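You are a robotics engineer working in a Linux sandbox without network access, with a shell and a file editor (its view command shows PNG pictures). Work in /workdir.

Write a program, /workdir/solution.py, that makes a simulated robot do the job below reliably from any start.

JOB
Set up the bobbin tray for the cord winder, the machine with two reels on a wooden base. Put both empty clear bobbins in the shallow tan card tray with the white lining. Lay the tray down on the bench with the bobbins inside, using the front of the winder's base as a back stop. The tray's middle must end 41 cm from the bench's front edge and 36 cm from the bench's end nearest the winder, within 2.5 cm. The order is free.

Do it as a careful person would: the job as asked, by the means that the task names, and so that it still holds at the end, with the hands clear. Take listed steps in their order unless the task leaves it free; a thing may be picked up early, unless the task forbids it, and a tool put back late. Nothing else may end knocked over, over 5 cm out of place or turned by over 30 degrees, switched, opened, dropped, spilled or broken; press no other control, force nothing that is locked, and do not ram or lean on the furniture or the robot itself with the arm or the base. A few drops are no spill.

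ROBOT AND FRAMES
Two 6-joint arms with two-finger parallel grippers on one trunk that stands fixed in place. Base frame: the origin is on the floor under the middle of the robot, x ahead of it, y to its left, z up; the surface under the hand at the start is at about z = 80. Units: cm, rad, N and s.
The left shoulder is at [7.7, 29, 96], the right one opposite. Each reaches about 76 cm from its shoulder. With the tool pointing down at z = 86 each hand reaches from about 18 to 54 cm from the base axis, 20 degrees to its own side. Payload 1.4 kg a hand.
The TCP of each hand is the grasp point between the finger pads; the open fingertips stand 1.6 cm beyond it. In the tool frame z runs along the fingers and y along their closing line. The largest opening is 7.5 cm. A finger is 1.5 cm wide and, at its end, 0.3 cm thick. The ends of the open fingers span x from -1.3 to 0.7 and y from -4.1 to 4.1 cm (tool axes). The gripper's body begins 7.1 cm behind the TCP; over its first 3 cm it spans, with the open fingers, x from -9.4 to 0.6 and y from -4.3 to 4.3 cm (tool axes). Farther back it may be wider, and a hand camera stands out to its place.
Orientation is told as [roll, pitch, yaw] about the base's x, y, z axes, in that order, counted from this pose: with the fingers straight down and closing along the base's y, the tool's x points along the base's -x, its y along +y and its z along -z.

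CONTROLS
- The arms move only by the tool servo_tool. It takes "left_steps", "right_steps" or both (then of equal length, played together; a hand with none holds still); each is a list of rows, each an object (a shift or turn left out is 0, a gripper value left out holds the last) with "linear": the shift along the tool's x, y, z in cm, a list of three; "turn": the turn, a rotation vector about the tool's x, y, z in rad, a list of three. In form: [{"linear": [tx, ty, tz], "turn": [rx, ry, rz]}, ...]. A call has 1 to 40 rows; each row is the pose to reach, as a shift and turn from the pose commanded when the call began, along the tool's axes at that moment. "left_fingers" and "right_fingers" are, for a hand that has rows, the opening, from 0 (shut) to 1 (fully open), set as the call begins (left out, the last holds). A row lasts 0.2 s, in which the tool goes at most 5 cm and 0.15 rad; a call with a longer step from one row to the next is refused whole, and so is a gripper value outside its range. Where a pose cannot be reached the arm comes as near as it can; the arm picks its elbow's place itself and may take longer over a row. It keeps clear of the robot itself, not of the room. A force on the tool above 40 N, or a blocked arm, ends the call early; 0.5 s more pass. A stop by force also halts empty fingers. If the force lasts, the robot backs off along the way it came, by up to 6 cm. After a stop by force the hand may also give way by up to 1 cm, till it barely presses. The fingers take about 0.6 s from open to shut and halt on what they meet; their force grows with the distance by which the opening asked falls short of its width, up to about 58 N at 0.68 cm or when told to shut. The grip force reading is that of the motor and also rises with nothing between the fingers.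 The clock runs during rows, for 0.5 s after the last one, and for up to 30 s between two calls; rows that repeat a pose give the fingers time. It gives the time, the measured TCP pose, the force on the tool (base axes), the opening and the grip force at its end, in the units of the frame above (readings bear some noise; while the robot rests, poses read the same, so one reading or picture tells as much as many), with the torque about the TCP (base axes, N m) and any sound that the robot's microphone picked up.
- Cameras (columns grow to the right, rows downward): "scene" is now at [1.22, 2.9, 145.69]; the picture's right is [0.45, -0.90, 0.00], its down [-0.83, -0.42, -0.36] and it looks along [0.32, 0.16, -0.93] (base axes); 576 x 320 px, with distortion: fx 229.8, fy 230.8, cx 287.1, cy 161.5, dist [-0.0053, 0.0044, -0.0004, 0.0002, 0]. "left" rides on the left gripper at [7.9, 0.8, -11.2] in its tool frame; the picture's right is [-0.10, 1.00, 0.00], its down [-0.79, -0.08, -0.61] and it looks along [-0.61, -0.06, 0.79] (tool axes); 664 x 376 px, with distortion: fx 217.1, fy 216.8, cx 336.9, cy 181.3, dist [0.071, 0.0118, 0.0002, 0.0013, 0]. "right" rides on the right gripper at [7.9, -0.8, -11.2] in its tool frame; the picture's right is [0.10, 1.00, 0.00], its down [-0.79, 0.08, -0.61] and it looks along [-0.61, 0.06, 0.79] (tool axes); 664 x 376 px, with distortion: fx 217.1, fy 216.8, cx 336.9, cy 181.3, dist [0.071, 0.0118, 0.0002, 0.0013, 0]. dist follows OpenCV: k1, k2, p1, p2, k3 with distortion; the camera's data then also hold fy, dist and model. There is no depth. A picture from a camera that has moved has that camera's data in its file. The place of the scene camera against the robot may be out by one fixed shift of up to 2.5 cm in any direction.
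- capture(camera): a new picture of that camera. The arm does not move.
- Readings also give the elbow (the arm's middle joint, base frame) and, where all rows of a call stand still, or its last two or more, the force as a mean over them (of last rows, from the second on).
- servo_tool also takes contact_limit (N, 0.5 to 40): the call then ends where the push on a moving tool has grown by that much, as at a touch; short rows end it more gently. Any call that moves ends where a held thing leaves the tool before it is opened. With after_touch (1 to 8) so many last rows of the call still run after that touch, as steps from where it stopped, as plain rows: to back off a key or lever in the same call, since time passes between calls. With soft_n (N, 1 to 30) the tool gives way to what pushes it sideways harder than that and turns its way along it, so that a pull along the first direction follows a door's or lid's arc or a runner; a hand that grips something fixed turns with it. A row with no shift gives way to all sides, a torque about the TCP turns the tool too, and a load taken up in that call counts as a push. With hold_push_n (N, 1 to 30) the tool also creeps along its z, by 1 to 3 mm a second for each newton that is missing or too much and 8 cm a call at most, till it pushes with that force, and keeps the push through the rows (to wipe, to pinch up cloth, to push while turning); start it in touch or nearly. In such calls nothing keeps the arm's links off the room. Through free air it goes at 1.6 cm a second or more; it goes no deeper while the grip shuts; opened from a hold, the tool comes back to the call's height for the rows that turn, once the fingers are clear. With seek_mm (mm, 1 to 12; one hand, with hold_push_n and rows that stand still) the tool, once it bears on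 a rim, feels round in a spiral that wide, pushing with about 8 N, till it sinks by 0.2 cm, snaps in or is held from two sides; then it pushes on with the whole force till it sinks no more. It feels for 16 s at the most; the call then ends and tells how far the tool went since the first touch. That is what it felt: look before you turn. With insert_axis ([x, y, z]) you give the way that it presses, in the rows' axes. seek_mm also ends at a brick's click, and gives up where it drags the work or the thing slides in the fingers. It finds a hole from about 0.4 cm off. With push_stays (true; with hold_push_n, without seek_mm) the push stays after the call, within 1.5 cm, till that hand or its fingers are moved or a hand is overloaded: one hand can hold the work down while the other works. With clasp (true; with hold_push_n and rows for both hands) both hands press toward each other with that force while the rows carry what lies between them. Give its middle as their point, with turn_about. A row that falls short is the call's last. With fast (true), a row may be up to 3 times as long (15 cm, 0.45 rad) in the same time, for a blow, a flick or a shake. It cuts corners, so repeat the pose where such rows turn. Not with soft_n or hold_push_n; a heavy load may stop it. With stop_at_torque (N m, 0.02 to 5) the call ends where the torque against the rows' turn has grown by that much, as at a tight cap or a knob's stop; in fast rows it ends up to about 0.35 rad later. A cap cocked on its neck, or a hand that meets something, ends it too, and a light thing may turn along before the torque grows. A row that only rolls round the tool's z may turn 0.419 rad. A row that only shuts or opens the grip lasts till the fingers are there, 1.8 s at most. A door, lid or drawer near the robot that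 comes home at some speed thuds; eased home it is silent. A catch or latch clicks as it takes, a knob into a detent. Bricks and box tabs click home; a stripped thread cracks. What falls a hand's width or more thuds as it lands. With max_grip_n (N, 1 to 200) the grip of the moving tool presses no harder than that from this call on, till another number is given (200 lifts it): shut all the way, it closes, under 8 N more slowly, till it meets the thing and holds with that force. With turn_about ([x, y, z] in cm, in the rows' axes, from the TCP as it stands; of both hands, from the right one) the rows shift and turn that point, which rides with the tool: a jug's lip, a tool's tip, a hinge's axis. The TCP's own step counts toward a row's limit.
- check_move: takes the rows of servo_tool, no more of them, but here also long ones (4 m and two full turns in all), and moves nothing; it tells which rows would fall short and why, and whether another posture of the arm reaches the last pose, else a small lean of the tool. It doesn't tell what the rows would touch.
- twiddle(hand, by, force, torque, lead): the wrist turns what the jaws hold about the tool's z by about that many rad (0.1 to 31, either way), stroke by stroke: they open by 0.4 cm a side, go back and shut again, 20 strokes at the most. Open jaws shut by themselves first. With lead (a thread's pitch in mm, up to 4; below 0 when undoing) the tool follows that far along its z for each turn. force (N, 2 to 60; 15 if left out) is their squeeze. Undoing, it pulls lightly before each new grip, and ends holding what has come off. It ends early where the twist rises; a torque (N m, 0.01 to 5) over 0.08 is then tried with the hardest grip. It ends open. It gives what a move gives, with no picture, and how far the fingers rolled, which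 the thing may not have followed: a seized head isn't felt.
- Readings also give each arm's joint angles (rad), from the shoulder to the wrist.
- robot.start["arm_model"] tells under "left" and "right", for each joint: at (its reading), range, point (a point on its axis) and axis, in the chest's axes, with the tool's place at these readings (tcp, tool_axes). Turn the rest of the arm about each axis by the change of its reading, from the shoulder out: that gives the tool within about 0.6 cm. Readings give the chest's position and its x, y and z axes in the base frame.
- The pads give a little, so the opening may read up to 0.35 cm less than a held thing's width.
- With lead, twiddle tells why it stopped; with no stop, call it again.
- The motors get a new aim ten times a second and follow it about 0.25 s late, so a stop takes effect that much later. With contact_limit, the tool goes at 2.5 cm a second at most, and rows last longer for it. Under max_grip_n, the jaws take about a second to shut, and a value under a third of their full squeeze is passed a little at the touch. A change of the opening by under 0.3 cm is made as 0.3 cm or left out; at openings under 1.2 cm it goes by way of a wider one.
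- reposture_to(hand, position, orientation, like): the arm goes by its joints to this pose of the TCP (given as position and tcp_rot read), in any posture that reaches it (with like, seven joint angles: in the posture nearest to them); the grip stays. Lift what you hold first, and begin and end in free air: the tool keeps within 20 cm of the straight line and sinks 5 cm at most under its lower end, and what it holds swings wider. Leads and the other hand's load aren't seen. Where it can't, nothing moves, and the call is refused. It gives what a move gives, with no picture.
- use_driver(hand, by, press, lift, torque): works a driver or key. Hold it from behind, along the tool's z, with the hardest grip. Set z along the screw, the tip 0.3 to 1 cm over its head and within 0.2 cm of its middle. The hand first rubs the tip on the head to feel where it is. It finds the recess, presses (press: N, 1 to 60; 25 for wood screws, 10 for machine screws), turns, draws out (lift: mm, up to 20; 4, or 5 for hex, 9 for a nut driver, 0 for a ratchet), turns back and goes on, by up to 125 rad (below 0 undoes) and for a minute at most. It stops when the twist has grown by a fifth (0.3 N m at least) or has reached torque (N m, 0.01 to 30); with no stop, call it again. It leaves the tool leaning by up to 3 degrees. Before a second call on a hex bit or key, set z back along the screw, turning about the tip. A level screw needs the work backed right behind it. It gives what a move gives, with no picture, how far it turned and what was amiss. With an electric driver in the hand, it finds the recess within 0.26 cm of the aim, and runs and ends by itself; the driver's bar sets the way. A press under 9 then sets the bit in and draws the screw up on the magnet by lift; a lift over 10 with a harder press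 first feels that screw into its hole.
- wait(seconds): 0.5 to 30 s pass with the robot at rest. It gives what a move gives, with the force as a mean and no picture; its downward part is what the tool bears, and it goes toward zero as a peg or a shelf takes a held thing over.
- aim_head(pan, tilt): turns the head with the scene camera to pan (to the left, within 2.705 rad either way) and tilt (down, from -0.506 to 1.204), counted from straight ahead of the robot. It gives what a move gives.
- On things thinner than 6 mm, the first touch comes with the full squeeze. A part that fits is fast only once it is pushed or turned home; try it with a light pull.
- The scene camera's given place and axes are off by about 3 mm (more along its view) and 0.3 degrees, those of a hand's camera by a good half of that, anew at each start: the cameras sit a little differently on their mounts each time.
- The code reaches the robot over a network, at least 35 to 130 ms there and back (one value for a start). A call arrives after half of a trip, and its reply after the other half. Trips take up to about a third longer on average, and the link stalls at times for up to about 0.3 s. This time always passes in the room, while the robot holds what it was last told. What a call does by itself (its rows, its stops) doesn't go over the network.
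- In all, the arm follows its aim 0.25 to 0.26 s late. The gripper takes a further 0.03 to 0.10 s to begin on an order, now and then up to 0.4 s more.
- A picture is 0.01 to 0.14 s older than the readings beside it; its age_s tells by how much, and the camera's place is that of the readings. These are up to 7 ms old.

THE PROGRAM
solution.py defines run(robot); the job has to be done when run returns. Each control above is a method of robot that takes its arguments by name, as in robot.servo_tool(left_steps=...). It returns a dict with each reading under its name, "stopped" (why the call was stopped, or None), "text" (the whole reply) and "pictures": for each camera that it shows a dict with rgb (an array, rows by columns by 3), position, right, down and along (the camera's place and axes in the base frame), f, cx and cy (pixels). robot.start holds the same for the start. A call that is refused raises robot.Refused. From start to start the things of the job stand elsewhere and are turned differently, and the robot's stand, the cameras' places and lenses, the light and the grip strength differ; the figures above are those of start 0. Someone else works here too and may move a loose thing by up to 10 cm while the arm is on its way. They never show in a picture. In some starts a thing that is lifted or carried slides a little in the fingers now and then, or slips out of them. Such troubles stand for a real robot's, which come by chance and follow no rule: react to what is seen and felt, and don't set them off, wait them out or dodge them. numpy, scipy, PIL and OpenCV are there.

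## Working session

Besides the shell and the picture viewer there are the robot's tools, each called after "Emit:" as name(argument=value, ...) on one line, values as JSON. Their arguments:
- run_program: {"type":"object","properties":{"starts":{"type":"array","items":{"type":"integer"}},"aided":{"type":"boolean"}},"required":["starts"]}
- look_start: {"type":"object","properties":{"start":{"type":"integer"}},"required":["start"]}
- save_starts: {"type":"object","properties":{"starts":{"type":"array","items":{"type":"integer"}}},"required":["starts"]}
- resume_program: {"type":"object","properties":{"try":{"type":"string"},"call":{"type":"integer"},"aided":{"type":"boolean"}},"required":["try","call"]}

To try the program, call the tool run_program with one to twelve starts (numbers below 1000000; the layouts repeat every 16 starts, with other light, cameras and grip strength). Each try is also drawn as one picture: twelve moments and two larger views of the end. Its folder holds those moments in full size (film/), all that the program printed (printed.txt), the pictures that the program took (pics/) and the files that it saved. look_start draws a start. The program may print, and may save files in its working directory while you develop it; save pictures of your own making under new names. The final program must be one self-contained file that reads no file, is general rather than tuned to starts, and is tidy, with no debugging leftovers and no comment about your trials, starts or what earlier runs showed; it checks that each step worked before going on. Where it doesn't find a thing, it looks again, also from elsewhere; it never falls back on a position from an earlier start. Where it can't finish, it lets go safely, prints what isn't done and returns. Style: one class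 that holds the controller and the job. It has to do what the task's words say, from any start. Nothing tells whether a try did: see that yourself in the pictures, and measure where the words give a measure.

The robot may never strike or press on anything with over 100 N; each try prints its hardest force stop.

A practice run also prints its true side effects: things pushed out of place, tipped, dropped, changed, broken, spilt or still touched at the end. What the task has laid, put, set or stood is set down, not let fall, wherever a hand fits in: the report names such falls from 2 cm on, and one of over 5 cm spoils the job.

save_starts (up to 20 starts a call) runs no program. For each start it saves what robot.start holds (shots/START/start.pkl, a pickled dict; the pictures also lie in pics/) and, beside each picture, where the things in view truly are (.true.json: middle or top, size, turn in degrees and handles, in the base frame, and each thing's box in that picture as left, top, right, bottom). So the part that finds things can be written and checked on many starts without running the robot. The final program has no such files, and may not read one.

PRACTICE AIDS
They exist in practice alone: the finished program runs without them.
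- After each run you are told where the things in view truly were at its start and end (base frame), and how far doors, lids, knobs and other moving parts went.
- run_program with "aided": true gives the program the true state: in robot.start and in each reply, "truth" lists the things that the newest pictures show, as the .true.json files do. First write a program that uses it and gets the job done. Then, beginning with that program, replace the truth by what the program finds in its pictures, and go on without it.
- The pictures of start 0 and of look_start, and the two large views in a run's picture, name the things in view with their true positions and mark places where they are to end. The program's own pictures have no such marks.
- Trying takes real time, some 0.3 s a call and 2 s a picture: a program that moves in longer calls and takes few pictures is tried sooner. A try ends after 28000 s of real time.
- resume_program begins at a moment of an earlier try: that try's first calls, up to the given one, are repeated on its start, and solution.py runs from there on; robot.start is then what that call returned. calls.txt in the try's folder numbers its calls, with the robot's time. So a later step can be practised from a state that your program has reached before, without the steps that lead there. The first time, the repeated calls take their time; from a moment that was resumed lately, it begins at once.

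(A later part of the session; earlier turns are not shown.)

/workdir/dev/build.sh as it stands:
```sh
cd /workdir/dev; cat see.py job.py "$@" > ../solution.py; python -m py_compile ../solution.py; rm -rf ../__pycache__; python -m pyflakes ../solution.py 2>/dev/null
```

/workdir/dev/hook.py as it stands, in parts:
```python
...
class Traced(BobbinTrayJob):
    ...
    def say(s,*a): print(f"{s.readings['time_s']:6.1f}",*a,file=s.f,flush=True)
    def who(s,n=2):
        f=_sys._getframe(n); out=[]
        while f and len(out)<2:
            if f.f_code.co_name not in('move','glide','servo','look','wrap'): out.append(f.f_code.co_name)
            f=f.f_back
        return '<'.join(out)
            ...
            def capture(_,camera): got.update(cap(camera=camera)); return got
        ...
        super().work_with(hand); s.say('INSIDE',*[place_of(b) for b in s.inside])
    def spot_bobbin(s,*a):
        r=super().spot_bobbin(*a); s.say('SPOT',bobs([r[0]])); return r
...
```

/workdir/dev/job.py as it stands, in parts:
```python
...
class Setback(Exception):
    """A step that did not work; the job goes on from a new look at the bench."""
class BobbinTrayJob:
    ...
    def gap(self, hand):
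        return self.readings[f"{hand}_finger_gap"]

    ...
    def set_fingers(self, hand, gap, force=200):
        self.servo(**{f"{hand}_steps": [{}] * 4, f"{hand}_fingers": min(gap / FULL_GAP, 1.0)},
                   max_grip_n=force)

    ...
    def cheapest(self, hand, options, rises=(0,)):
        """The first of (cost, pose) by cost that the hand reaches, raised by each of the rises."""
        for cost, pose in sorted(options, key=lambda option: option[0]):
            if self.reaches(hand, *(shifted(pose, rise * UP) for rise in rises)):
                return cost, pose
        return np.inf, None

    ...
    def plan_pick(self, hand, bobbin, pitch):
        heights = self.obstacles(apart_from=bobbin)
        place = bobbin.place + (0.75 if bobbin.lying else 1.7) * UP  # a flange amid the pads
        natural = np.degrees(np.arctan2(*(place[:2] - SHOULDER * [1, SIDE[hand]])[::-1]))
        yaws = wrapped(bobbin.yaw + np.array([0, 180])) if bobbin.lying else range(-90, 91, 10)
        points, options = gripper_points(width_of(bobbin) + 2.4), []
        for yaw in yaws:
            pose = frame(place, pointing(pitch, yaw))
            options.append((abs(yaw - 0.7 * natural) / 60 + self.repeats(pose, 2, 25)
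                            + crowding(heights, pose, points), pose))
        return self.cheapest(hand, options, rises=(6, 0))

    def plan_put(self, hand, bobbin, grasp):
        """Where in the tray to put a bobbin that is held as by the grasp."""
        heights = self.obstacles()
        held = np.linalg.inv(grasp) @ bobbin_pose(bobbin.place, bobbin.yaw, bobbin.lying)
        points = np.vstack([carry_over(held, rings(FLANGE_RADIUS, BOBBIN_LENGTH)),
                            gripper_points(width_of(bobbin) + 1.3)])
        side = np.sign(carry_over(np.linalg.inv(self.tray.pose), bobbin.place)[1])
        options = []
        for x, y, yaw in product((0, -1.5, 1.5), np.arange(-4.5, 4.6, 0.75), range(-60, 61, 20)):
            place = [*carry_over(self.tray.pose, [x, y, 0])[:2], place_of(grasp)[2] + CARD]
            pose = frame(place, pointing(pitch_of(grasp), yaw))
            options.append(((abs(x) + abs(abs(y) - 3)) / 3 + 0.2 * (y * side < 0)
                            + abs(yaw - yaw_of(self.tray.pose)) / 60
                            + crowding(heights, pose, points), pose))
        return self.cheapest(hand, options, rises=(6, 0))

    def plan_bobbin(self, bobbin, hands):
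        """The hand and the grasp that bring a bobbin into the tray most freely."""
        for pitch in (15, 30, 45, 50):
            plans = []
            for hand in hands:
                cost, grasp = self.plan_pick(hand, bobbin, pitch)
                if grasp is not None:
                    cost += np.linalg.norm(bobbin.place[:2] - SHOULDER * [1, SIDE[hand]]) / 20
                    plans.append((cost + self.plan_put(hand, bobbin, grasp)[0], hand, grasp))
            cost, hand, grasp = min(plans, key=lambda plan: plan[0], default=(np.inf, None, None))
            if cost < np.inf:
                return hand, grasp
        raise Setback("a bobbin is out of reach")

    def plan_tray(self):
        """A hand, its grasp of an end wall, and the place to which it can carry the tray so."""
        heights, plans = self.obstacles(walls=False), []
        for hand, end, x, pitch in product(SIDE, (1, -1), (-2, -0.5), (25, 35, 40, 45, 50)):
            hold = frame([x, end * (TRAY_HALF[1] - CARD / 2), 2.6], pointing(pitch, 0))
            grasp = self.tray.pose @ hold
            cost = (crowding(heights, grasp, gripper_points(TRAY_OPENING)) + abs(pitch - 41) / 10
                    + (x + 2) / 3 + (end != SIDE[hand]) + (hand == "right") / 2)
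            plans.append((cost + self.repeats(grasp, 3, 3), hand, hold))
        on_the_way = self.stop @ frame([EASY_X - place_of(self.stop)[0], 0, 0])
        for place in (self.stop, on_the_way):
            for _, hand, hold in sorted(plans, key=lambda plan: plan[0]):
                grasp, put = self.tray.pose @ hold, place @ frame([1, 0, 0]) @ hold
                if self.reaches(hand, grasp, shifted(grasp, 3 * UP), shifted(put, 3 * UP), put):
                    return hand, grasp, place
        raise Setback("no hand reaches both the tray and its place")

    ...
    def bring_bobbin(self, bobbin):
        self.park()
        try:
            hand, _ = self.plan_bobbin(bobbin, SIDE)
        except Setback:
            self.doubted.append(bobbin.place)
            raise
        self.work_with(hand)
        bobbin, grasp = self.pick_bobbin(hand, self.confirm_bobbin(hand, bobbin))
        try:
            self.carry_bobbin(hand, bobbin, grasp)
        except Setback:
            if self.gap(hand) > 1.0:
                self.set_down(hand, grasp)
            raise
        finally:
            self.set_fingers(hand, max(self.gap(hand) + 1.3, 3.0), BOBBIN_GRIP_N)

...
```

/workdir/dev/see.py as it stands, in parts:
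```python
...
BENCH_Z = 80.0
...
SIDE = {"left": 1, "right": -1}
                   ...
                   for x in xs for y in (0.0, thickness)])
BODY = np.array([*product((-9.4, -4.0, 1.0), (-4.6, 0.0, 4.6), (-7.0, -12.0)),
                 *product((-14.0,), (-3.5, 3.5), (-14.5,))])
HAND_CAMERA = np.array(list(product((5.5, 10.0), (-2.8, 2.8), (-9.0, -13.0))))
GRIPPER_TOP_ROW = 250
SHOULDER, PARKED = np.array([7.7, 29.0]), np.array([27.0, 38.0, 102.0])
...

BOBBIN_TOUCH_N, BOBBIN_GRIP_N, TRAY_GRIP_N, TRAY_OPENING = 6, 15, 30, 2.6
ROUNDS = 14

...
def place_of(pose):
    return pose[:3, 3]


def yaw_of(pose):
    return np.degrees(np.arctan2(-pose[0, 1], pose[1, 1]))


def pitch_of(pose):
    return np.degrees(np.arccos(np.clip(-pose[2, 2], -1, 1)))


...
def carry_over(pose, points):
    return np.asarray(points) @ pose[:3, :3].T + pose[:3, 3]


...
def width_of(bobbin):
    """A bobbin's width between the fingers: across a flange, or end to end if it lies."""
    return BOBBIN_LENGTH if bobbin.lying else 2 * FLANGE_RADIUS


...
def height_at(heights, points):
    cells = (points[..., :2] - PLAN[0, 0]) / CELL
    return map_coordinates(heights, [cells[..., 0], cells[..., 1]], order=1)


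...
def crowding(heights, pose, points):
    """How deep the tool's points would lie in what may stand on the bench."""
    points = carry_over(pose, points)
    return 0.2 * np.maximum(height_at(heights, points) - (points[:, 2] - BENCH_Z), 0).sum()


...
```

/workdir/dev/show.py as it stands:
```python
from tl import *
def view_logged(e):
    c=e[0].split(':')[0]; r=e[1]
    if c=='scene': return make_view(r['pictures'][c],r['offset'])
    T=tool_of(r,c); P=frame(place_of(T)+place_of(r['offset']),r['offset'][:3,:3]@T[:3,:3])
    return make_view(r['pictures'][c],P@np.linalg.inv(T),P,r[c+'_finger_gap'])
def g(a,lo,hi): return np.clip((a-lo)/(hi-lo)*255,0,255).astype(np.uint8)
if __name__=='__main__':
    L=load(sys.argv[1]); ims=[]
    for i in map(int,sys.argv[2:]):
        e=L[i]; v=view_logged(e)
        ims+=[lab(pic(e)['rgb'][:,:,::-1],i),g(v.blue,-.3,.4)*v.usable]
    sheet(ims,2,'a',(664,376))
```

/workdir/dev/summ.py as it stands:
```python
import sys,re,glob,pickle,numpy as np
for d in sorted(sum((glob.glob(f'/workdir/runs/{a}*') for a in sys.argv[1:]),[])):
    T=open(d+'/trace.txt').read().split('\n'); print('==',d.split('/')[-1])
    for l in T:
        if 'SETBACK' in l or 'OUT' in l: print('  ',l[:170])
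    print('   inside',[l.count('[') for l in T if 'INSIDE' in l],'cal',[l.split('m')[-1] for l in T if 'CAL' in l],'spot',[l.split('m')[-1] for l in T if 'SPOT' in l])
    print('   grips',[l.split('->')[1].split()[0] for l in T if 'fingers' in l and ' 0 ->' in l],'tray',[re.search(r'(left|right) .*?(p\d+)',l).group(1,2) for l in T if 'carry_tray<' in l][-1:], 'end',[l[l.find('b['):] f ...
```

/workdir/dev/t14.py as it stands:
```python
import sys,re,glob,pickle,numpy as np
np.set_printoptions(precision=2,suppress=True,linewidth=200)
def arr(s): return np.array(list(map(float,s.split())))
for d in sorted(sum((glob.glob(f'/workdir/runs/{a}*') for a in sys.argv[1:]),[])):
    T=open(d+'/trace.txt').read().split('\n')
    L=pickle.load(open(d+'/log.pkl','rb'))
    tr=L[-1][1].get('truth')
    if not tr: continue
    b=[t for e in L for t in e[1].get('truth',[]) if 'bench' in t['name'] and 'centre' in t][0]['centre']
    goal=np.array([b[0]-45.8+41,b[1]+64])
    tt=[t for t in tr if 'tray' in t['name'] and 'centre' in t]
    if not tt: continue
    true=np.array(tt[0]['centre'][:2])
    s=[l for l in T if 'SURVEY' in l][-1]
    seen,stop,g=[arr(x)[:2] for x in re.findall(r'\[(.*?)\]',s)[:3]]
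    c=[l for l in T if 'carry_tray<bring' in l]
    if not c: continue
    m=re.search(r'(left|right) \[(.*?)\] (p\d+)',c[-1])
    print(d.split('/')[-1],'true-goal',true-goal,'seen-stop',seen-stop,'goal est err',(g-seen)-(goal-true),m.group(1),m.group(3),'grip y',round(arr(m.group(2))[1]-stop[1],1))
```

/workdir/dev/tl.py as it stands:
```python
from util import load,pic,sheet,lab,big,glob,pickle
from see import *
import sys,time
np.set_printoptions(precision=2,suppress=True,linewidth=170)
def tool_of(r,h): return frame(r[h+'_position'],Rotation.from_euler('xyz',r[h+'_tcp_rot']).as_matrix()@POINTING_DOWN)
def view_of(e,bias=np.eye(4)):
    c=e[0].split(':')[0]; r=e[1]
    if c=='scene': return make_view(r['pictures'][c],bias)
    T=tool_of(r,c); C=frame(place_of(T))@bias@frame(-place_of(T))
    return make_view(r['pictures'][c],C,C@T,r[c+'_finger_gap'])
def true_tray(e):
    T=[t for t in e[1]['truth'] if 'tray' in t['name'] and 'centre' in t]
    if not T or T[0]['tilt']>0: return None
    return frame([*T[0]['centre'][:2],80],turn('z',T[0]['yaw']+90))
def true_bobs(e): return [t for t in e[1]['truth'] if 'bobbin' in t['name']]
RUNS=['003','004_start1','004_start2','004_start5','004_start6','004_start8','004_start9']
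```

```bash
cd /workdir/dev; cat > sc_rel.py <<'E'

def run(robot):
    f=open('trace.txt','w')
    def tell(tag,s):
        r=robot.capture(camera='right')
        print(tag,s['right_position'],s['right_finger_gap'],s['right_contact_force'],[(t['centre'],t['yaw'],t['tilt']) for t in r['truth'] if 'centre' in t and('bobbin' in t['name'] or 'tray' in t['name'])],file=f,flush=True)
    tell('down',robot.start)
    tell('open',robot.servo_tool(right_steps=[{}]*4,right_fingers=4.06/7.5,max_grip_n=15))
    for k in range(6):
        tell('up',robot.servo_tool(right_steps=[{'linear':[0,0,-0.4]},{'linear':[0,0,-0.8]}]))
E
sh build.sh sc_rel.py
```

```text
(no output)
```

Emit:
resume_program(try="015_start27", call=34, aided=true)

```text
start 27: the program ran to its end; ended at 48 s after 15 calls; force stops 0; side effects: none; picture: runs/017_start27/film.png
truly, at the start (base frame, cm): empty bobbin middle [41.2, -22.8, 82.2], turned -74.0 degrees; kraft sample tray top [33.6, -1.6, 80.2], turned -90.0 degrees; empty bobbin middle [39.0, 14.2, 82.2], turned -14.0 degrees; kraft sample tray middle [33.6, -1.6, 81.9], turned -90.0 degrees; packing bench middle [63.8, -60.0, 40.0], turned -90.0 degrees; order card middle [30.0, -50.0, 80.0], turned -90.0 degrees; calculator middle [28.0, 30.0, 81.0], turned -96.0 degrees; rubber stamp middle [40.0, 33.0, 83.9], turned -82.0 degrees; wrapped lilac spool middle [47.7, -40.9, 81.4], turned 174.0 degrees; marker pen middle [32.0, -70.0, 80.9], turned -90.0 degrees; wrapped dusky rose spool middle [49.9, -54.2, 81.5], turned -17.0 degrees; wrapped coral spool middle [48.8, -36.4, 81.4], turned 72.0 degrees; bead jar lid middle [54.0, 33.0, 88.9], turned -80.0 degrees; clear pack of orange cord middle [53.7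, -43.6, 81.5], turned -90.0 degrees; bead jar middle [54.0, 33.0, 84.6], turned -80.0 degrees; wrapped plum spool middle [54.6, -55.4, 81.5], turned -111.0 degrees
truly, at the end (base frame, cm): empty bobbin middle [33.2, -2.5, 82.5], turned -83.0 degrees; kraft sample tray top [33.6, -1.6, 80.2], turned -90.0 degrees; empty bobbin middle [39.0, 14.2, 82.2], turned -14.0 degrees; kraft sample tray middle [33.6, -1.6, 81.9], turned -90.0 degrees; packing bench middle [63.8, -60.0, 40.0], turned -90.0 degrees; calculator middle [28.0, 30.0, 81.0], turned -96.0 degrees; rubber stamp middle [40.0, 33.0, 83.9], turned -82.0 degrees; blue cord cone middle [55.5, -20.0, 86.2], turned -90.0 degrees; wrapped ivory spool middle [50.4, -25.7, 81.4], turned 46.0 degrees; bead jar lid middle [54.0, 33.0, 88.9], turned -80.0 degrees; bead jar middle [54.0, 33.0, 84.6], turned -80.0 degrees; blossom twin pack middle [53.5, -31.1, 81.4], turned -52.0 degrees; wrapped coral spool middle [48.8, -36.4, 81.4], turned 72.0 degrees; camel twin pack middle [60.9, -30.3, 81.4], turned -52.0 degrees; wrapped lilac spool middle [47.7, -40.9, 81.4], turned 174.0 degrees; winder crank middle [71.1, -0.5, 92.8], turned to 0.0 degrees (shut 0.0, open 360.0)
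truly, parts that move: winder crank turns from 0 (shut) to 360 (open) degrees: 0 at the start, 0 to 0 on the way, 0 at the end
```

```bash
cd /workdir; cat runs/017*/trace.txt; ls runs/017*/pics
```

```text
down [34.17, -5.34, 83.45] 2.76 [-0.8, -1.2, 3.0] [([33.7, -4.6, 82.5], -84.0, 2), ([39.0, 14.2, 82.2], -14.0, 0), ([33.6, -1.6, 81.9], -90.0, 0)]
open [34.03, -5.48, 83.19] 4.06 [-0.4, 0.2, 1.6] [([33.7, -4.6, 82.5], -84.0, 0), ([39.0, 14.2, 82.2], -14.0, 0), ([33.6, -1.6, 81.9], -90.0, 0)]
up [33.69, -5.7, 83.21] 4.06 [0.6, 0.7, -0.8] [([33.7, -4.6, 82.5], -84.0, 0), ([39.0, 14.2, 82.2], -14.0, 0), ([33.6, -1.6, 81.9], -90.0, 0)]
up [33.21, -5.85, 83.59] 4.06 [0.2, -1.2, -2.3] [([33.7, -4.6, 82.5], -84.0, 0), ([39.0, 14.2, 82.2], -14.0, 0), ([33.6, -1.6, 81.9], -90.0, 0)]
up [32.97, -5.7, 84.39] 4.06 [2.5, 1.1, -3.1] [([33.5, -3.8, 82.8], -83.0, 20), ([39.0, 14.2, 82.2], -14.0, 0), ([33.6, -1.6, 81.9], -90.0, 0)]
up [32.87, -5.63, 85.31] 4.06 [2.5, 3.2, -2.2] [([33.4, -3.7, 83.8], -83.0, 20), ([39.0, 14.2, 82.2], -14.0, 0), ([33.6, -1.6, 81.9], -90.0, 0)]
up [32.68, -5.65, 85.96] 4.06 [1.0, 0.2, -1.8] [([33.2, -3.7, 82.8], -82.0, 22), ([39.0, 14.2, 82.2], -14.0, 0), ([33.6, -1.6, 81.9], -90.0, 0)]
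up [32.47, -5.55, 86.72] 4.06 [2.3, 2.4, -1.8] [([33.2, -2.5, 82.5], -83.0, 0), ([39.0, 14.2, 82.2], -14.0, 0), ([33.6, -1.6, 81.9], -90.0, 0)]
043_right.json
043_right.png
045_right.json
045_right.png
047_right.json
047_right.png
049_right.json
049_right.png
052_right.json
052_right.png
054_right.json
054_right.png
056_right.json
056_right.png
058_right.json
058_right.png
```

```bash
cd /workdir/dev
python - <<'E'
s=open('see.py').read()
def rep(a,b):
    global s
    assert s.count(a)==1,(a,s.count(a)); s=s.replace(a,b)
rep('''BODY = np.array([*product((-9.4, -4.0, 1.0), (-4.6, 0.0, 4.6), (-7.0, -12.0)),
                 *product((-14.0,), (-3.5, 3.5), (-14.5,))])
HAND_CAMERA = np.array(list(product((5.5, 10.0), (-2.8, 2.8), (-9.0, -13.0))))
''','''BODY = np.array([*product((-9.4, -6.0, -2.5, 1.0), np.linspace(-4.6, 4.6, 5), (-7.0, -12.0)),
                 *product((-14.0,), (-3.5, 0.0, 3.5), (-14.5,))])
HAND_CAMERA = np.array(list(product((5.5, 7.8, 10.0), (-2.8, 0.0, 2.8), (-9.0, -11.0, -13.0))))
''')
rep('''    """How deep the tool's points would lie in what may stand on the bench."""
    points = carry_over(pose, points)
    return 0.2 * np.maximum(height_at(heights, points) - (points[:, 2] - BENCH_Z), 0).sum()
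''','''    """How deep the tool's points would lie in what may stand on the bench, allowing for a lean."""
    slack, points = 0.15 * np.linalg.norm(points, axis=1), carry_over(pose, points)
    tops = height_at(heights, points)
    depths = BENCH_Z + tops + np.minimum(slack, tops) - points[:, 2]
    return 0.35 * np.linalg.norm(np.maximum(depths, 0))
''')
rep("BOBBIN_TOUCH_N, BOBBIN_GRIP_N, TRAY_GRIP_N, TRAY_OPENING = 6, 15, 30, 2.6\n",
    "BOBBIN_TOUCH_N, BOBBIN_GRIP_N, TRAY_GRIP_N = 6, 15, 30\nFINGER_ROOM = 2.4  # how much wider than a thing the fingers open to come and go\n")
open('see.py','w').write(s)
s=open('job.py').read()
s=s.replace("TRAY_OPENING","CARD + FINGER_ROOM").replace("width_of(bobbin) + 2.4","width_of(bobbin) + FINGER_ROOM").replace("width_of(bobbin) + 1.3","width_of(bobbin) + FINGER_ROOM")
rep("self.set_fingers(hand, max(self.gap(hand) + 1.3, 3.0), BOBBIN_GRIP_N)","self.set_fingers(hand, max(self.gap(hand), 1.0) + FINGER_ROOM, BOBBIN_GRIP_N)")
old=s[s.index("    def plan_bobbin("):s.index("    def plan_tray(")]
new='''    def plan_bobbin(self, bobbin, hands):
        """The hand and the grasp that bring a bobbin into the tray most freely."""
        stretch = {hand: np.linalg.norm(bobbin.place[:2] - SHOULDER * [1, SIDE[hand]])
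                   for hand in hands}
        least, best = np.inf, None
        for pitch, hand in product((15, 30, 45, 50), sorted(hands, key=stretch.get)):
            cost = (pitch - 15) / 15 + (stretch[hand] - min(stretch.values())) / 20
            if cost < least:
                more, grasp = self.plan_pick(hand, bobbin, pitch)
                if cost + more < least:
                    cost += more + self.plan_put(hand, bobbin, grasp)[0]
                    if cost < least:
                        least, best = cost, (hand, grasp)
        if best is None:
            raise Setback("a bobbin is out of reach")
        return best

'''
s=s.replace(old,new)
open('job.py','w').write(s)
h=open('hook.py').read()
h=h.replace("    def spot_bobbin(s,*a):","""    def cheapest(s,hand,options,rises=(0,)):
        r=super().cheapest(hand,options,rises)
        if r[1] is not None and 'plan_' in s.who(): s.say('   plan',s.who(),hand,f"c{r[0]:.2f}",place_of(r[1]),f"p{pitch_of(r[1]):.0f} y{yaw_of(r[1]):.0f}")
        return r
    def spot_bobbin(s,*a):""")
open('hook.py','w').write(h)
E
sh build.sh hook.py; awk 'length>100{print FILENAME": "FNR": "length}' see.py job.py
```

```text
job.py: 330: 103
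```

Emit:
run_program(starts=[19,27,20,33], aided=true)

```text
start 19: the program ran to its end; ended at 190 s after 151 calls; force stops 0; side effects: none; picture: runs/018_start19/film.png
truly, at the start (base frame, cm): empty bobbin middle [45.9, -25.5, 82.2], turned 87.0 degrees; kraft sample tray top [37.6, -12.9, 80.2], turned -90.0 degrees; empty bobbin middle [46.4, 17.4, 82.2], turned 82.0 degrees; kraft sample tray middle [37.6, -12.9, 81.9], turned -90.0 degrees; packing bench middle [68.8, -65.0, 40.0], turned -90.0 degrees; order card middle [35.0, -55.0, 80.0], turned -90.0 degrees; calculator middle [33.0, 25.0, 81.0], turned -96.0 degrees; rubber stamp middle [45.0, 28.0, 83.9], turned -82.0 degrees; marker pen middle [37.0, -75.0, 80.9], turned -90.0 degrees; wrapped lilac spool middle [52.7, -45.9, 81.4], turned 174.0 degrees; wrapped coral spool middle [53.8, -41.4, 81.4], turned 72.0 degrees; wrapped dusky rose spool middle [54.9, -59.2, 81.5], turned -17.0 degrees; clear pack of orange cord middle [58.7, -48.6, 81.5], turned -90.0 degrees; bead jar middle [59.0, 28.0, 84.6], turned -80.0 degrees; wrapped ivory spool middle [55.4, -30.7, 81.4], turned 46.0 degrees; wrapped plum spool middle [59.6, -60.4, 81.5], turned -111.0 degrees
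truly, at the end (base frame, cm): empty bobbin middle [64.5, -4.4, 82.5], turned 26.0 degrees; kraft sample tray top [65.1, -1.8, 80.2], turned -90.0 degrees; empty bobbin middle [64.9, 1.8, 82.5], turned 61.0 degrees; kraft sample tray middle [65.1, -1.8, 81.9], turned -90.0 degrees; packing bench middle [68.8, -65.0, 40.0], turned -90.0 degrees; calculator middle [33.0, 25.0, 81.0], turned -96.0 degrees; rubber stamp middle [45.0, 28.0, 83.9], turned -82.0 degrees; order card middle [35.0, -55.0, 80.0], turned -90.0 degrees; wrapped lilac spool middle [52.7, -45.9, 81.4], turned 174.0 degrees; wrapped coral spool middle [53.8, -41.4, 81.4], turned 72.0 degrees; wrapped ivory spool middle [55.4, -30.7, 81.4], turned 46.0 degrees; bead jar lid middle [59.0, 28.0, 88.9], turned -80.0 degrees; blossom twin pack middle [58.5, -36.1, 81.4], turned -52.0 degrees; bead jar middle [59.0, 28.0, 84.6], turned -80.0 degrees; blue cord cone middle [60.5, -25.0, 86.2], turned -90.0 degrees; clear pack of orange cord middle [58.7, -48.6, 81.5], turned -90.0 degrees
truly, parts that move: supply reel crank turns from 0 (shut) to 360 (open) degrees: 0 at the start, 0 to 0 on the way, 0 at the end; winder crank turns from 0 (shut) to 360 (open) degrees: 0 at the start, 0 to 0 on the way, 0 at the end; counter reset button slides from 0 (shut) to 2 (open) mm: -0 at the start, -0 to -0 on the way, -0 at the end
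Setback: no bobbin is where one was expected.
Done: both bobbins are in the tray, 1.2 cm from the asked place.

start 27: the program ran to its end; ended at 158 s after 125 calls; force stops 0; side effects: none; picture: runs/018_start27/film.png
truly, at the start (base frame, cm): empty bobbin middle [41.2, -22.8, 82.2], turned -74.0 degrees; kraft sample tray top [33.6, -1.6, 80.2], turned -90.0 degrees; empty bobbin middle [39.0, 14.2, 82.2], turned -14.0 degrees; kraft sample tray middle [33.6, -1.6, 81.9], turned -90.0 degrees; packing bench middle [63.8, -60.0, 40.0], turned -90.0 degrees; order card middle [30.0, -50.0, 80.0], turned -90.0 degrees; calculator middle [28.0, 30.0, 81.0], turned -96.0 degrees; rubber stamp middle [40.0, 33.0, 83.9], turned -82.0 degrees; wrapped lilac spool middle [47.7, -40.9, 81.4], turned 174.0 degrees; marker pen middle [32.0, -70.0, 80.9], turned -90.0 degrees; wrapped dusky rose spool middle [49.9, -54.2, 81.5], turned -17.0 degrees; wrapped coral spool middle [48.8, -36.4, 81.4], turned 72.0 degrees; bead jar lid middle [54.0, 33.0, 88.9], turned -80.0 degrees; clear pack of orange cord middle [53.7, -43.6, 81.5], turned -90.0 degrees; bead jar middle [54.0, 33.0, 84.6], turned -80.0 degrees; wrapped plum spool middle [54.6, -55.4, 81.5], turned -111.0 degrees
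truly, at the end (base frame, cm): empty bobbin middle [60.1, 0.4, 82.5], turned -86.0 degrees; kraft sample tray top [59.9, 3.3, 80.2], turned -91.0 degrees; empty bobbin middle [60.0, 6.1, 82.5], turned 4.0 degrees; kraft sample tray middle [60.0, 3.3, 81.9], turned -91.0 degrees; packing bench middle [63.8, -60.0, 40.0], turned -90.0 degrees; calculator middle [28.0, 30.0, 81.0], turned -96.0 degrees; rubber stamp middle [40.0, 33.0, 83.9], turned -82.0 degrees; order card middle [30.0, -50.0, 80.0], turned -90.0 degrees; wrapped lilac spool middle [47.7, -40.9, 81.4], turned 174.0 degrees; wrapped coral spool middle [48.8, -36.4, 81.4], turned 72.0 degrees; bead jar lid middle [54.0, 33.0, 88.9], turned -80.0 degrees; wrapped ivory spool middle [50.4, -25.7, 81.4], turned 46.0 degrees; bead jar middle [54.0, 33.0, 84.6], turned -80.0 degrees; blossom twin pack middle [53.5, -31.1, 81.4], turned -52.0 degrees; clear pack of orange cord middle [53.7, -43.6, 81.5], turned -90.0 degrees; wrapped dusky rose spool middle [49.9, -54.2, 81.5], turned -17.0 degrees
truly, parts that move: winder crank turns from 0 (shut) to 360 (open) degrees: 0 at the start, 0 to 0 on the way, 0 at the end; counter reset button slides from 0 (shut) to 2 (open) mm: -0 at the start, -0 to -0 on the way, -0 at the end; supply reel crank turns from 0 (shut) to 360 (open) degrees: 0 at the start, 0 to 0 on the way, 0 at the end
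Done: both bobbins are in the tray, 0.9 cm from the asked place.

start 20: the program ran to its end; ended at 163 s after 126 calls; force stops 0; side effects: none; picture: runs/018_start20/film.png
truly, at the start (base frame, cm): empty bobbin middle [44.3, -25.5, 82.2], turned 85.0 degrees; kraft sample tray top [38.7, -6.6, 80.2], turned -90.0 degrees; empty bobbin middle [43.0, 13.5, 82.2], turned -38.0 degrees; kraft sample tray middle [38.7, -6.6, 81.9], turned -90.0 degrees; packing bench middle [63.8, -70.0, 40.0], turned -90.0 degrees; order card middle [30.0, -60.0, 80.0], turned -90.0 degrees; calculator middle [28.0, 20.0, 81.0], turned -96.0 degrees; rubber stamp middle [40.0, 23.0, 83.9], turned -82.0 degrees; wrapped lilac spool middle [47.7, -50.9, 81.4], turned 174.0 degrees; wrapped coral spool middle [48.8, -46.4, 81.4], turned 72.0 degrees; bead jar lid middle [54.0, 23.0, 88.9], turned -80.0 degrees; wrapped ivory spool middle [50.4, -35.7, 81.4], turned 46.0 degrees; blossom twin pack middle [53.5, -41.1, 81.4], turned -52.0 degrees; wrapped dusky rose spool middle [49.9, -64.2, 81.5], turned -17.0 degrees; clear pack of orange cord middle [53.7, -53.6, 81.5], turned -90.0 degrees; bead jar middle [54.0, 23.0, 84.6], turned -80.0 degrees
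truly, at the end (base frame, cm): empty bobbin middle [60.2, -10.4, 82.5], turned 84.0 degrees; kraft sample tray top [60.1, -6.6, 80.2], turned -90.0 degrees; empty bobbin middle [58.1, -2.3, 82.5], turned -59.0 degrees; kraft sample tray middle [60.1, -6.6, 81.9], turned -90.0 degrees; packing bench middle [63.8, -70.0, 40.0], turned -90.0 degrees; calculator middle [28.0, 20.0, 81.0], turned -96.0 degrees; rubber stamp middle [40.0, 23.0, 83.9], turned -82.0 degrees; order card middle [30.0, -60.0, 80.0], turned -90.0 degrees; wrapped coral spool middle [48.8, -46.4, 81.4], turned 72.0 degrees; wrapped ivory spool middle [50.4, -35.7, 81.4], turned 46.0 degrees; wrapped lilac spool middle [47.7, -50.9, 81.4], turned 174.0 degrees; bead jar lid middle [54.0, 23.0, 88.9], turned -80.0 degrees; blossom twin pack middle [53.5, -41.1, 81.4], turned -52.0 degrees; blue cord cone middle [55.5, -30.0, 86.2], turned -90.0 degrees; bead jar middle [54.0, 23.0, 84.6], turned -80.0 degrees; clear pack of orange cord middle [53.7, -53.6, 81.5], turned -90.0 degrees
truly, parts that move: counter reset button slides from 0 (shut) to 2 (open) mm: -0 at the start, -0 to -0 on the way, -0 at the end; winder crank turns from 0 (shut) to 360 (open) degrees: 0 at the start, 0 to 0 on the way, 0 at the end; supply reel crank turns from 0 (shut) to 360 (open) degrees: 0 at the start, 0 to 0 on the way, 0 at the end
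Done: both bobbins are in the tray, 1.1 cm from the asked place.

start 33: the program ran to its end; ended at 181 s after 135 calls; force stops 0; side effects: none; picture: runs/018_start33/film.png
truly, at the start (base frame, cm): empty bobbin middle [46.4, -17.4, 82.2], turned -112.0 degrees; kraft sample tray top [37.0, 0.1, 80.2], turned -90.0 degrees; empty bobbin middle [45.2, 8.1, 82.2], turned 1.0 degrees; kraft sample tray middle [37.0, 0.1, 81.9], turned -90.0 degrees; packing bench middle [68.8, -70.0, 40.0], turned -90.0 degrees; calculator middle [33.0, 20.0, 81.0], turned -96.0 degrees; order card middle [35.0, -60.0, 80.0], turned -90.0 degrees; rubber stamp middle [45.0, 23.0, 83.9], turned -82.0 degrees; bead jar lid middle [59.0, 23.0, 88.9], turned -80.0 degrees; wrapped lilac spool middle [52.7, -50.9, 81.4], turned 174.0 degrees; wrapped coral spool middle [53.8, -46.4, 81.4], turned 72.0 degrees; bead jar middle [59.0, 23.0, 84.6], turned -80.0 degrees; wrapped ivory spool middle [55.4, -35.7, 81.4], turned 46.0 degrees; blossom twin pack middle [58.5, -41.1, 81.4], turned -52.0 degrees; clear pack of orange cord middle [58.7, -53.6, 81.5], turned -90.0 degrees; wrapped dusky rose spool middle [54.9, -64.2, 81.5], turned -17.0 degrees
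truly, at the end (base frame, cm): empty bobbin middle [65.2, -8.2, 82.5], turned -122.0 degrees; kraft sample tray top [65.2, -5.3, 80.2], turned -90.0 degrees; empty bobbin middle [64.4, -2.5, 82.5], turned 1.0 degrees; kraft sample tray middle [65.2, -5.3, 81.9], turned -90.0 degrees; packing bench middle [68.8, -70.0, 40.0], turned -90.0 degrees; calculator middle [33.0, 20.0, 81.0], turned -96.0 degrees; rubber stamp middle [45.0, 23.0, 83.9], turned -82.0 degrees; order card middle [35.0, -60.0, 80.0], turned -90.0 degrees; wrapped coral spool middle [53.8, -46.4, 81.4], turned 72.0 degrees; wrapped ivory spool middle [55.4, -35.7, 81.4], turned 46.0 degrees; wrapped lilac spool middle [52.7, -50.9, 81.4], turned 174.0 degrees; bead jar lid middle [59.0, 23.0, 88.9], turned -80.0 degrees; bead jar middle [59.0, 23.0, 84.6], turned -80.0 degrees; blossom twin pack middle [58.5, -41.1, 81.4], turned -52.0 degrees; blue cord cone middle [60.5, -30.0, 86.2], turned -90.0 degrees; clear pack of orange cord middle [58.7, -53.6, 81.5], turned -90.0 degrees
truly, parts that move: counter reset button slides from 0 (shut) to 2 (open) mm: -0 at the start, -0 to -0 on the way, -0 at the end; supply reel crank turns from 0 (shut) to 360 (open) degrees: 0 at the start, 0 to 0 on the way, 0 at the end; winder crank turns from 0 (shut) to 360 (open) degrees: 0 at the start, 0 to 0 on the way, 0 at the end; left cone cupboard door turns from 0 (shut) to 108 (open) degrees: 0 at the start, 0 to 0 on the way, 0 at the end
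Setback: the tray is not where it was.
Done: both bobbins are in the tray, 1.4 cm from the asked place.
```

```bash
cd /workdir; python dev/summ.py 018; python dev/t14.py 018; grep -h " plan " runs/018_start19/trace.txt runs/018_start27/trace.txt | cut -c1-120
```

```text
== 018_start19
     22.6 SETBACK no bobbin is where one was expected
   inside [0, 0, 1, 2, 2, 2] cal ['0.76', '0.77', '0.76', '0.75', '0.72', '0.76'] spot ['0.95', '0.94', '0.94', '0.92', '0.91', '0.92', '0.91']
   grips ['2.7', '2.68', '2.79', '2.76', '0.23'] tray [('left', 'p45')] end 0
== 018_start20
   inside [0, 1, 2, 2, 2] cal ['0.73', '0.78', '0.73', '0.66', '0.74'] spot ['0.92', '0.93', '0.90', '0.92', '0.91', '0.91']
   grips ['2.77', '2.74', '2.77', '2.74', '0.22'] tray [('left', 'p40')] end 0
== 018_start27
   inside [0, 1, 2, 2, 2] cal ['0.73', '0.71', '0.71', '0.69', '0.67'] spot ['0.93', '0.93', '0.88', '0.95', '0.95', '0.92']
   grips ['2.76', '2.73', '2.76', '2.73', '0.24'] tray [('left', 'p35')] end 0
== 018_start33
    109.1 SETBACK the tray is not where it was
   inside [0, 1, 2, 2, 2, 2, 2] cal ['0.72', '0.75', '0.74', '0.75', '0.56', '0.76'] spot ['0.88', '0.89', '0.82', '0.88', '0.88', '0.89']
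   grips ['2.75', '2.71', '2.77', '2.75', '0.22'] tray [('right', 'p50')] end 0
018_start19 true-goal [ 1.1 -0.8] seen-stop [-0.19 -0.53] goal est err [ 0.08 -0.27] left p45 grip y 8.4
018_start20 true-goal [ 1.1 -0.6] seen-stop [-0.29 -0.59] goal est err [0.21 0.  ] left p40 grip y 8.5
018_start27 true-goal [ 1.  -0.7] seen-stop [-0.19 -0.57] goal est err [ 0.31 -0.12] left p35 grip y 8.6
018_start33 true-goal [1.2 0.7] seen-stop [-0.07  0.96] goal est err [ 0.23 -0.26] right p50 grip y -8.6
   8.5    plan plan_pick<plan_bobbin right c0.21 [ 44.86 -26.75  83.91] p15 y-10
   8.5    plan plan_put<plan_bobbin right c0.00 [ 36.49 -17.13  84.16] p15 y-0
  14.8    plan plan_pick<plan_bobbin right c0.21 [ 44.86 -26.75  83.91] p15 y-10
  14.8    plan plan_put<plan_bobbin right c0.00 [ 36.49 -17.13  84.16] p15 y-0
  17.6    plan plan_pick<plan_bobbin right c0.05 [ 45.53 -26.03  83.65] p15 y-0
  17.6    plan plan_put<plan_bobbin right c0.00 [ 36.49 -17.13  83.9 ] p15 y-0
  29.8    plan plan_pick<plan_bobbin right c1.63 [ 50.09 -24.69  83.9 ] p15 y20
  29.8    plan plan_put<plan_bobbin right c0.00 [ 36.48 -17.13  84.15] p15 y-0
  29.8    plan plan_pick<plan_bobbin right c0.10 [ 50.09 -24.69  83.9 ] p30 y10
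  29.8    plan plan_put<plan_bobbin right c0.00 [ 36.48 -17.13  84.15] p30 y-0
  34.7    plan plan_pick<plan_bobbin right c1.63 [ 50.09 -24.69  83.9 ] p15 y20
  34.7    plan plan_put<plan_bobbin right c0.00 [ 36.48 -17.13  84.15] p15 y-0
  34.7    plan plan_pick<plan_bobbin right c0.10 [ 50.09 -24.69  83.9 ] p30 y10
  34.7    plan plan_put<plan_bobbin right c0.00 [ 36.48 -17.13  84.15] p30 y-0
  38.0    plan plan_pick<plan_bobbin right c0.92 [ 50.73 -23.82  83.69] p15 y60
  38.0    plan plan_put<plan_bobbin right c0.00 [ 36.48 -17.13  83.94] p15 y-0
  56.0    plan plan_put<carry_bobbin right c0.00 [ 36.48 -17.13  84.46] p15 y-0
  76.7    plan plan_pick<plan_bobbin left c0.39 [45.45 16.17 83.89] p15 y10
  76.7    plan plan_put<plan_bobbin left c0.58 [ 36.49 -10.36  84.14] p15 y-20
  82.9    plan plan_pick<plan_bobbin left c0.39 [45.45 16.17 83.89] p15 y10
  82.9    plan plan_put<plan_bobbin left c0.25 [ 36.49 -10.36  84.14] p15 y-0
  86.7    plan plan_pick<plan_bobbin left c0.55 [45.69 16.54 83.69] p15 y20
  86.7    plan plan_put<plan_bobbin left c0.25 [ 36.49 -10.36  83.94] p15 y-0
  99.0    plan plan_put<carry_bobbin left c0.25 [ 36.49 -10.36  83.77] p15 y-0
   8.2    plan plan_pick<plan_bobbin right c1.04 [ 41.66 -24.39  83.9 ] p15 y-0
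   8.2    plan plan_put<plan_bobbin right c0.00 [34.01 -6.27 84.15] p15 y-0
   8.2    plan plan_pick<plan_bobbin right c0.26 [ 41.66 -24.39  83.9 ] p30 y-10
  15.3    plan plan_pick<plan_bobbin right c1.04 [ 41.66 -24.39  83.9 ] p15 y-0
  15.3    plan plan_put<plan_bobbin right c0.00 [34.01 -6.27 84.15] p15 y-0
  15.3    plan plan_pick<plan_bobbin right c0.26 [ 41.66 -24.39  83.9 ] p30 y-10
  18.4    plan plan_pick<plan_bobbin right c0.06 [ 40.62 -23.65  83.89] p15 y10
  18.4    plan plan_put<plan_bobbin right c0.00 [34.01 -6.27 84.14] p15 y-0
  30.7    plan plan_put<carry_bobbin right c0.00 [34.01 -6.27 83.97] p15 y-0
  52.2    plan plan_pick<plan_bobbin left c0.01 [39.56 12.57 83.89] p15 y-20
  52.2    plan plan_put<plan_bobbin left c0.00 [34.03 -0.26 84.14] p15 y-0
  57.8    plan plan_pick<plan_bobbin left c0.01 [39.56 12.57 83.89] p15 y-20
  57.8    plan plan_put<plan_bobbin left c0.00 [34.03 -0.26 84.14] p15 y-0
  60.6    plan plan_pick<plan_bobbin left c0.02 [39.82 12.95 83.73] p15 y-20
  60.6    plan plan_put<plan_bobbin left c0.00 [34.03 -0.26 83.98] p15 y-0
  75.2    plan plan_put<carry_bobbin left c0.00 [34.03 -0.26 83.96] p15 y-0
```

```bash
cd /workdir; awk '$1>88' runs/018_start33/trace.txt | grep -v "park<\|plan_p" | cut -c1-200
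```

```text
  89.4   withdraw<park right [35.68 -1.35 85.49] p15 y-0 err [-0.35 -0.58 -1.28] 1.7 F [5.5, 3.3, -2.6] gap 5.15  
  90.7   withdraw<park right [35.68 -1.35 85.49] p15 y-0 err [ 0.09 -0.05 -0.04] 0.3 F [0.9, -0.7, -1.4] gap 5.15  
  92.8   withdraw<park right [32.69 -1.38 97.  ] p15 y-0 err [-0.06  0.08 -0.12] 0.3 F [-0.6, -1.8, -3.8] gap 5.15  
  97.9   fingers right 7.5 -> 7.5 0.1
  99.0 look 12 scene look_around<survey bobbin[37.  -2.7 82.5]y-122.0t0 bobbin[36.2  2.9 82.5]y1.0t0 tray[37.   0.1 81.9]y-90.0t0
  99.0 SURVEY tray [35.72  1.5  80.  ] -0.0 m0.66 stop [63.95 -4.7  80.  ] goal [62.91 -4.7  80.  ] [ 54.43 -34.19  81.46]L48 m0.65
 104.3   hover<work_with right [31.67  1.5  97.  ] p15 y-0 err [-0.1  -0.2   0.48] 0.7 F [-1.8, -5.1, -2.1] gap 7.5  
 104.3 look 13 right calibrate<calibrate bobbin[37.  -2.7 82.5]y-122.0t0 bobbin[36.2  2.9 82.5]y1.0t0 tray[37.   0.1 81.9]y-90.0t0
 104.3 CAL right [-0.83  0.68 -0.21] [-2.42  2.92 -2.85] m0.74
 104.3 INSIDE [ 0.   -2.99  2.45] [-0.65  2.99  2.45]
 104.3 INSIDE [ 0.   -2.99  2.45] [-0.65  2.99  2.45]
 106.9   fingers right 2.6 -> 2.64 0.0
 109.1   bring_tray<run right [33.21 -7.03 88.1 ] p50 y-0 err [-0.05  0.15 -0.29] 0.5 F [1.6, 3.7, -0.4] gap 2.64  
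 109.1 look 14 right calibrate<calibrate bobbin[37.  -2.7 82.5]y-122.0t0 bobbin[36.2  2.9 82.5]y1.0t0 tray[37.   0.1 81.9]y-90.0t0
 109.1 SETBACK the tray is not where it was
 111.8   withdraw<park right [27.   -6.81 97.  ] p50 y-0 err [-0.18 -0.18 -0.51] 0.8 F [1.8, -0.4, -2.9] gap 2.64  
 116.6   fingers right 7.5 -> 7.5 0.0
 117.8 look 15 scene look_around<survey bobbin[37.  -2.7 82.5]y-122.0t0 bobbin[36.2  2.9 82.5]y1.0t0 tray[37.   0.1 81.9]y-90.0t0
 117.8 SURVEY tray [35.71  1.5  80.  ] -0.0 m0.66 stop [63.95 -4.7  80.  ] goal [62.91 -4.7  80.  ] [ 54.51 -34.28  81.46]L47 m0.60
 123.1   hover<work_with right [31.66  1.5  97.  ] p15 y-0 err [-0.06 -0.17  0.29] 0.6 F [-2.7, -5.0, -2.1] gap 7.5  
 123.1 look 16 right calibrate<calibrate bobbin[37.  -2.7 82.5]y-122.0t0 bobbin[36.2  2.9 82.5]y1.0t0 tray[37.   0.1 81.9]y-90.0t0
 123.1 CAL right [-0.87  0.67 -0.22] [-2.38  2.94 -2.81] m0.75
 123.1 INSIDE [ 0.   -2.99  2.45] [-0.65  2.99  2.45]
 123.1 INSIDE [ 0.   -2.99  2.45] [-0.65  2.99  2.45]
 125.6   fingers right 2.6 -> 2.71 0.1
 127.9   bring_tray<run right [33.2  -7.03 88.1 ] p50 y-0 err [-0.04  0.23 -0.22] 0.8 F [1.8, 2.8, 0.0] gap 2.71  
 127.9 look 17 right calibrate<calibrate bobbin[37.  -2.7 82.5]y-122.0t0 bobbin[36.2  2.9 82.5]y1.0t0 tray[37.   0.1 81.9]y-90.0t0
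 127.9 CAL right [-0.88  0.42 -0.96] [-0.27  1.87 -1.28] m0.56
 129.8   bring_tray<run right [35.2  -7.03 86.1 ] p50 y-0 err [-0.17 -0.38  0.09] 0.7 F [-3.0, -2.7, 0.2] gap 2.71  
 130.9   bring_tray<run right [35.2  -7.03 86.1 ] p50 y-0 err [0.16 0.23 0.12] 0.6 F [-2.8, -4.8, 0.5] gap 2.71  
 131.9   bring_tray<run right [35.2  -7.03 86.1 ] p50 y-0 err [ 0.07 -0.01 -0.01] 0.2 F [0.1, -0.6, -0.9] gap 2.71  
 133.5   bring_tray<run right [35.2  -7.03 82.6 ] p50 y-0 err [0.15 0.15 0.38] 0.2 F [-0.4, 0.6, 2.5] gap 2.71  
 134.6   bring_tray<run right [35.2  -7.03 82.6 ] p50 y-0 err [-0.03 -0.03 -0.05] 0.1 F [-0.8, 0.4, 2.3] gap 2.71  
 137.0   fingers right 0 -> 0.22 33.3
 138.6   carry_tray<bring_tray right [35.22 -7.05 85.46] p50 y-0 err [-0.47 -0.5  -1.05] 2.0 F [0.8, 0.7, -4.0] gap 0.22  
 139.8   carry_tray<bring_tray right [35.22 -7.05 85.46] p50 y-0 err [-0.08 -0.2  -0.08] 0.6 F [-0.2, -0.2, -3.9] gap 0.22  
 141.7   carry_tray<bring_tray right [ 35.23 -13.25  85.26] p50 y-0 err [0.17 0.39 0.27] 0.7 F [2.4, 4.6, -2.0] gap 0.22  
 146.9   carry_tray<bring_tray right [ 61.47 -13.25  85.26] p50 y-0 err [-0.05  0.17  1.03] 1.2 F [-7.3, -1.3, -1.3] gap 0.22  
 147.9   carry_tray<bring_tray right [ 61.47 -13.25  85.26] p50 y-0 err [-0.08  0.02 -0.09] 0.2 F [-4.9, -0.8, 0.1] gap 0.22  
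 149.0   set_down<carry_tray right [ 61.47 -13.25  85.17] p50 y-0 err [0.07 0.03 0.07] 0.2 F [-0.5, 1.2, 0.1] gap 0.22  
 150.4   set_down<carry_tray right [ 61.47 -13.25  82.26] p50 y-0 err [0.3  0.11 0.56] 0.1 F [0.9, 0.5, 1.8] gap 0.22  
 151.6   set_down<carry_tray right [ 61.47 -13.25  82.26] p50 y-0 err [0.39 0.1  0.39] 1.1 F [4.8, 2.7, 4.2] gap 0.22  
 153.5   carry_tray<bring_tray right [ 64.17 -13.25  82.65] p50 y-0 err [-0.43 -0.    0.03] 0.2 F [-10.0, -2.6, 0.9] gap 0.22  
 154.5   carry_tray<bring_tray right [ 64.17 -13.25  82.65] p50 y-0 err [-0.36 -0.01  0.09] 1.1 F [-10.8, -3.0, 4.7] gap 0.22  
 156.1   fingers right 2.6 -> 2.62 0.1
 157.6   withdraw<park right [ 63.63 -13.33  84.64] p50 y-0 err [ 0.1  -0.14 -1.96] 1.0 F [9.0, 4.1, -1.9] gap 2.62  
 158.8   withdraw<park right [ 63.63 -13.33  84.64] p50 y-0 err [ 0.02 -0.06  0.03] 0.1 F [8.7, 4.2, -1.4] gap 2.62  
 161.7   withdraw<park right [ 49.26 -13.37  97.  ] p49 y-0 err [0.29 0.12 0.54] 1.0 F [4.6, 1.6, -0.1] gap 2.62  
 167.0   fingers right 7.5 -> 7.5 0.1
 168.1 look 18 scene look_around<survey bobbin[65.2 -8.2 82.5]y-122.0t0 bobbin[64.4 -2.5 82.5]y1.0t0 tray[65.2 -5.3 81.9]y-90.0t0
 168.1 SURVEY tray [63.87 -3.73 80.  ] -0.1 m0.76 stop [63.95 -4.7  80.  ] goal [62.91 -4.7  80.  ] [ 54.39 -34.21  81.46]L48 m0.67
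 174.0   hover<work_with left [48.75 -3.72 97.  ] p45 y-0 err [-0.32 -0.05  0.71] 1.2 F [-4.3, 5.0, -2.3] gap 7.5  
 174.0 look 19 left calibrate<calibrate bobbin[65.2 -8.2 82.5]y-122.0t0 bobbin[64.4 -2.5 82.5]y1.0t0 tray[65.2 -5.3 81.9]y-90.0t0
 174.0 CAL left [-1.76  0.7   1.09] [-3.04 -1.4   1.52] m0.76
 174.0 INSIDE [-0.97  2.65  2.45] [ 0.   -2.99  2.45]
 179.9   fingers left 7.5 -> 7.5 0.1
 181.0 look 20 scene look_around<survey bobbin[65.2 -8.2 82.5]y-122.0t0 bobbin[64.4 -2.5 82.5]y1.0t0 tray[65.2 -5.3 81.9]y-90.0t0
 181.0 SURVEY tray [63.88 -3.74 80.  ] -0.1 m0.76 stop [63.95 -4.7  80.  ] goal [62.91 -4.7  80.  ] [ 54.6  -34.34  81.46]L48 m0.61
```

```bash
cd /workdir/dev; python show.py 018_start33 14 17; grep -h -B1 "^.*CAL" ../runs/01[458]*/trace.txt | grep -A1 "calibrate" | grep CAL | awk '{print $NF}' | sort | uniq -c | head -12; for d in ../runs/01[458]*; do grep -B2 "CAL" $d/trace.txt | grep -A2 "bring_tray<run" | grep -o "p[0-9]* y\|m0.*" | tr '\n' ' '; echo $d; done
```

```text
      1 m0.56
      3 m0.65
      1 m0.66
      7 m0.67
      4 m0.68
      3 m0.69
      1 m0.70
      7 m0.71
      6 m0.72
     14 m0.73
      9 m0.74
      8 m0.75
p50 y m0.65 ../runs/014_start13
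p40 y m0.69 ../runs/014_start14
p45 y m0.65 ../runs/014_start15
p50 y m0.69 ../runs/015_start18
p45 y m0.71 ../runs/015_start19
p40 y m0.67 ../runs/015_start20
p40 y m0.67 ../runs/015_start22
p50 y m0.65 ../runs/015_start23
p35 y m0.70 ../runs/015_start27
p45 y m0.72 ../runs/018_start19
p40 y m0.66 ../runs/018_start20
p35 y m0.69 ../runs/018_start27
p50 y m0.56 ../runs/018_start33
```

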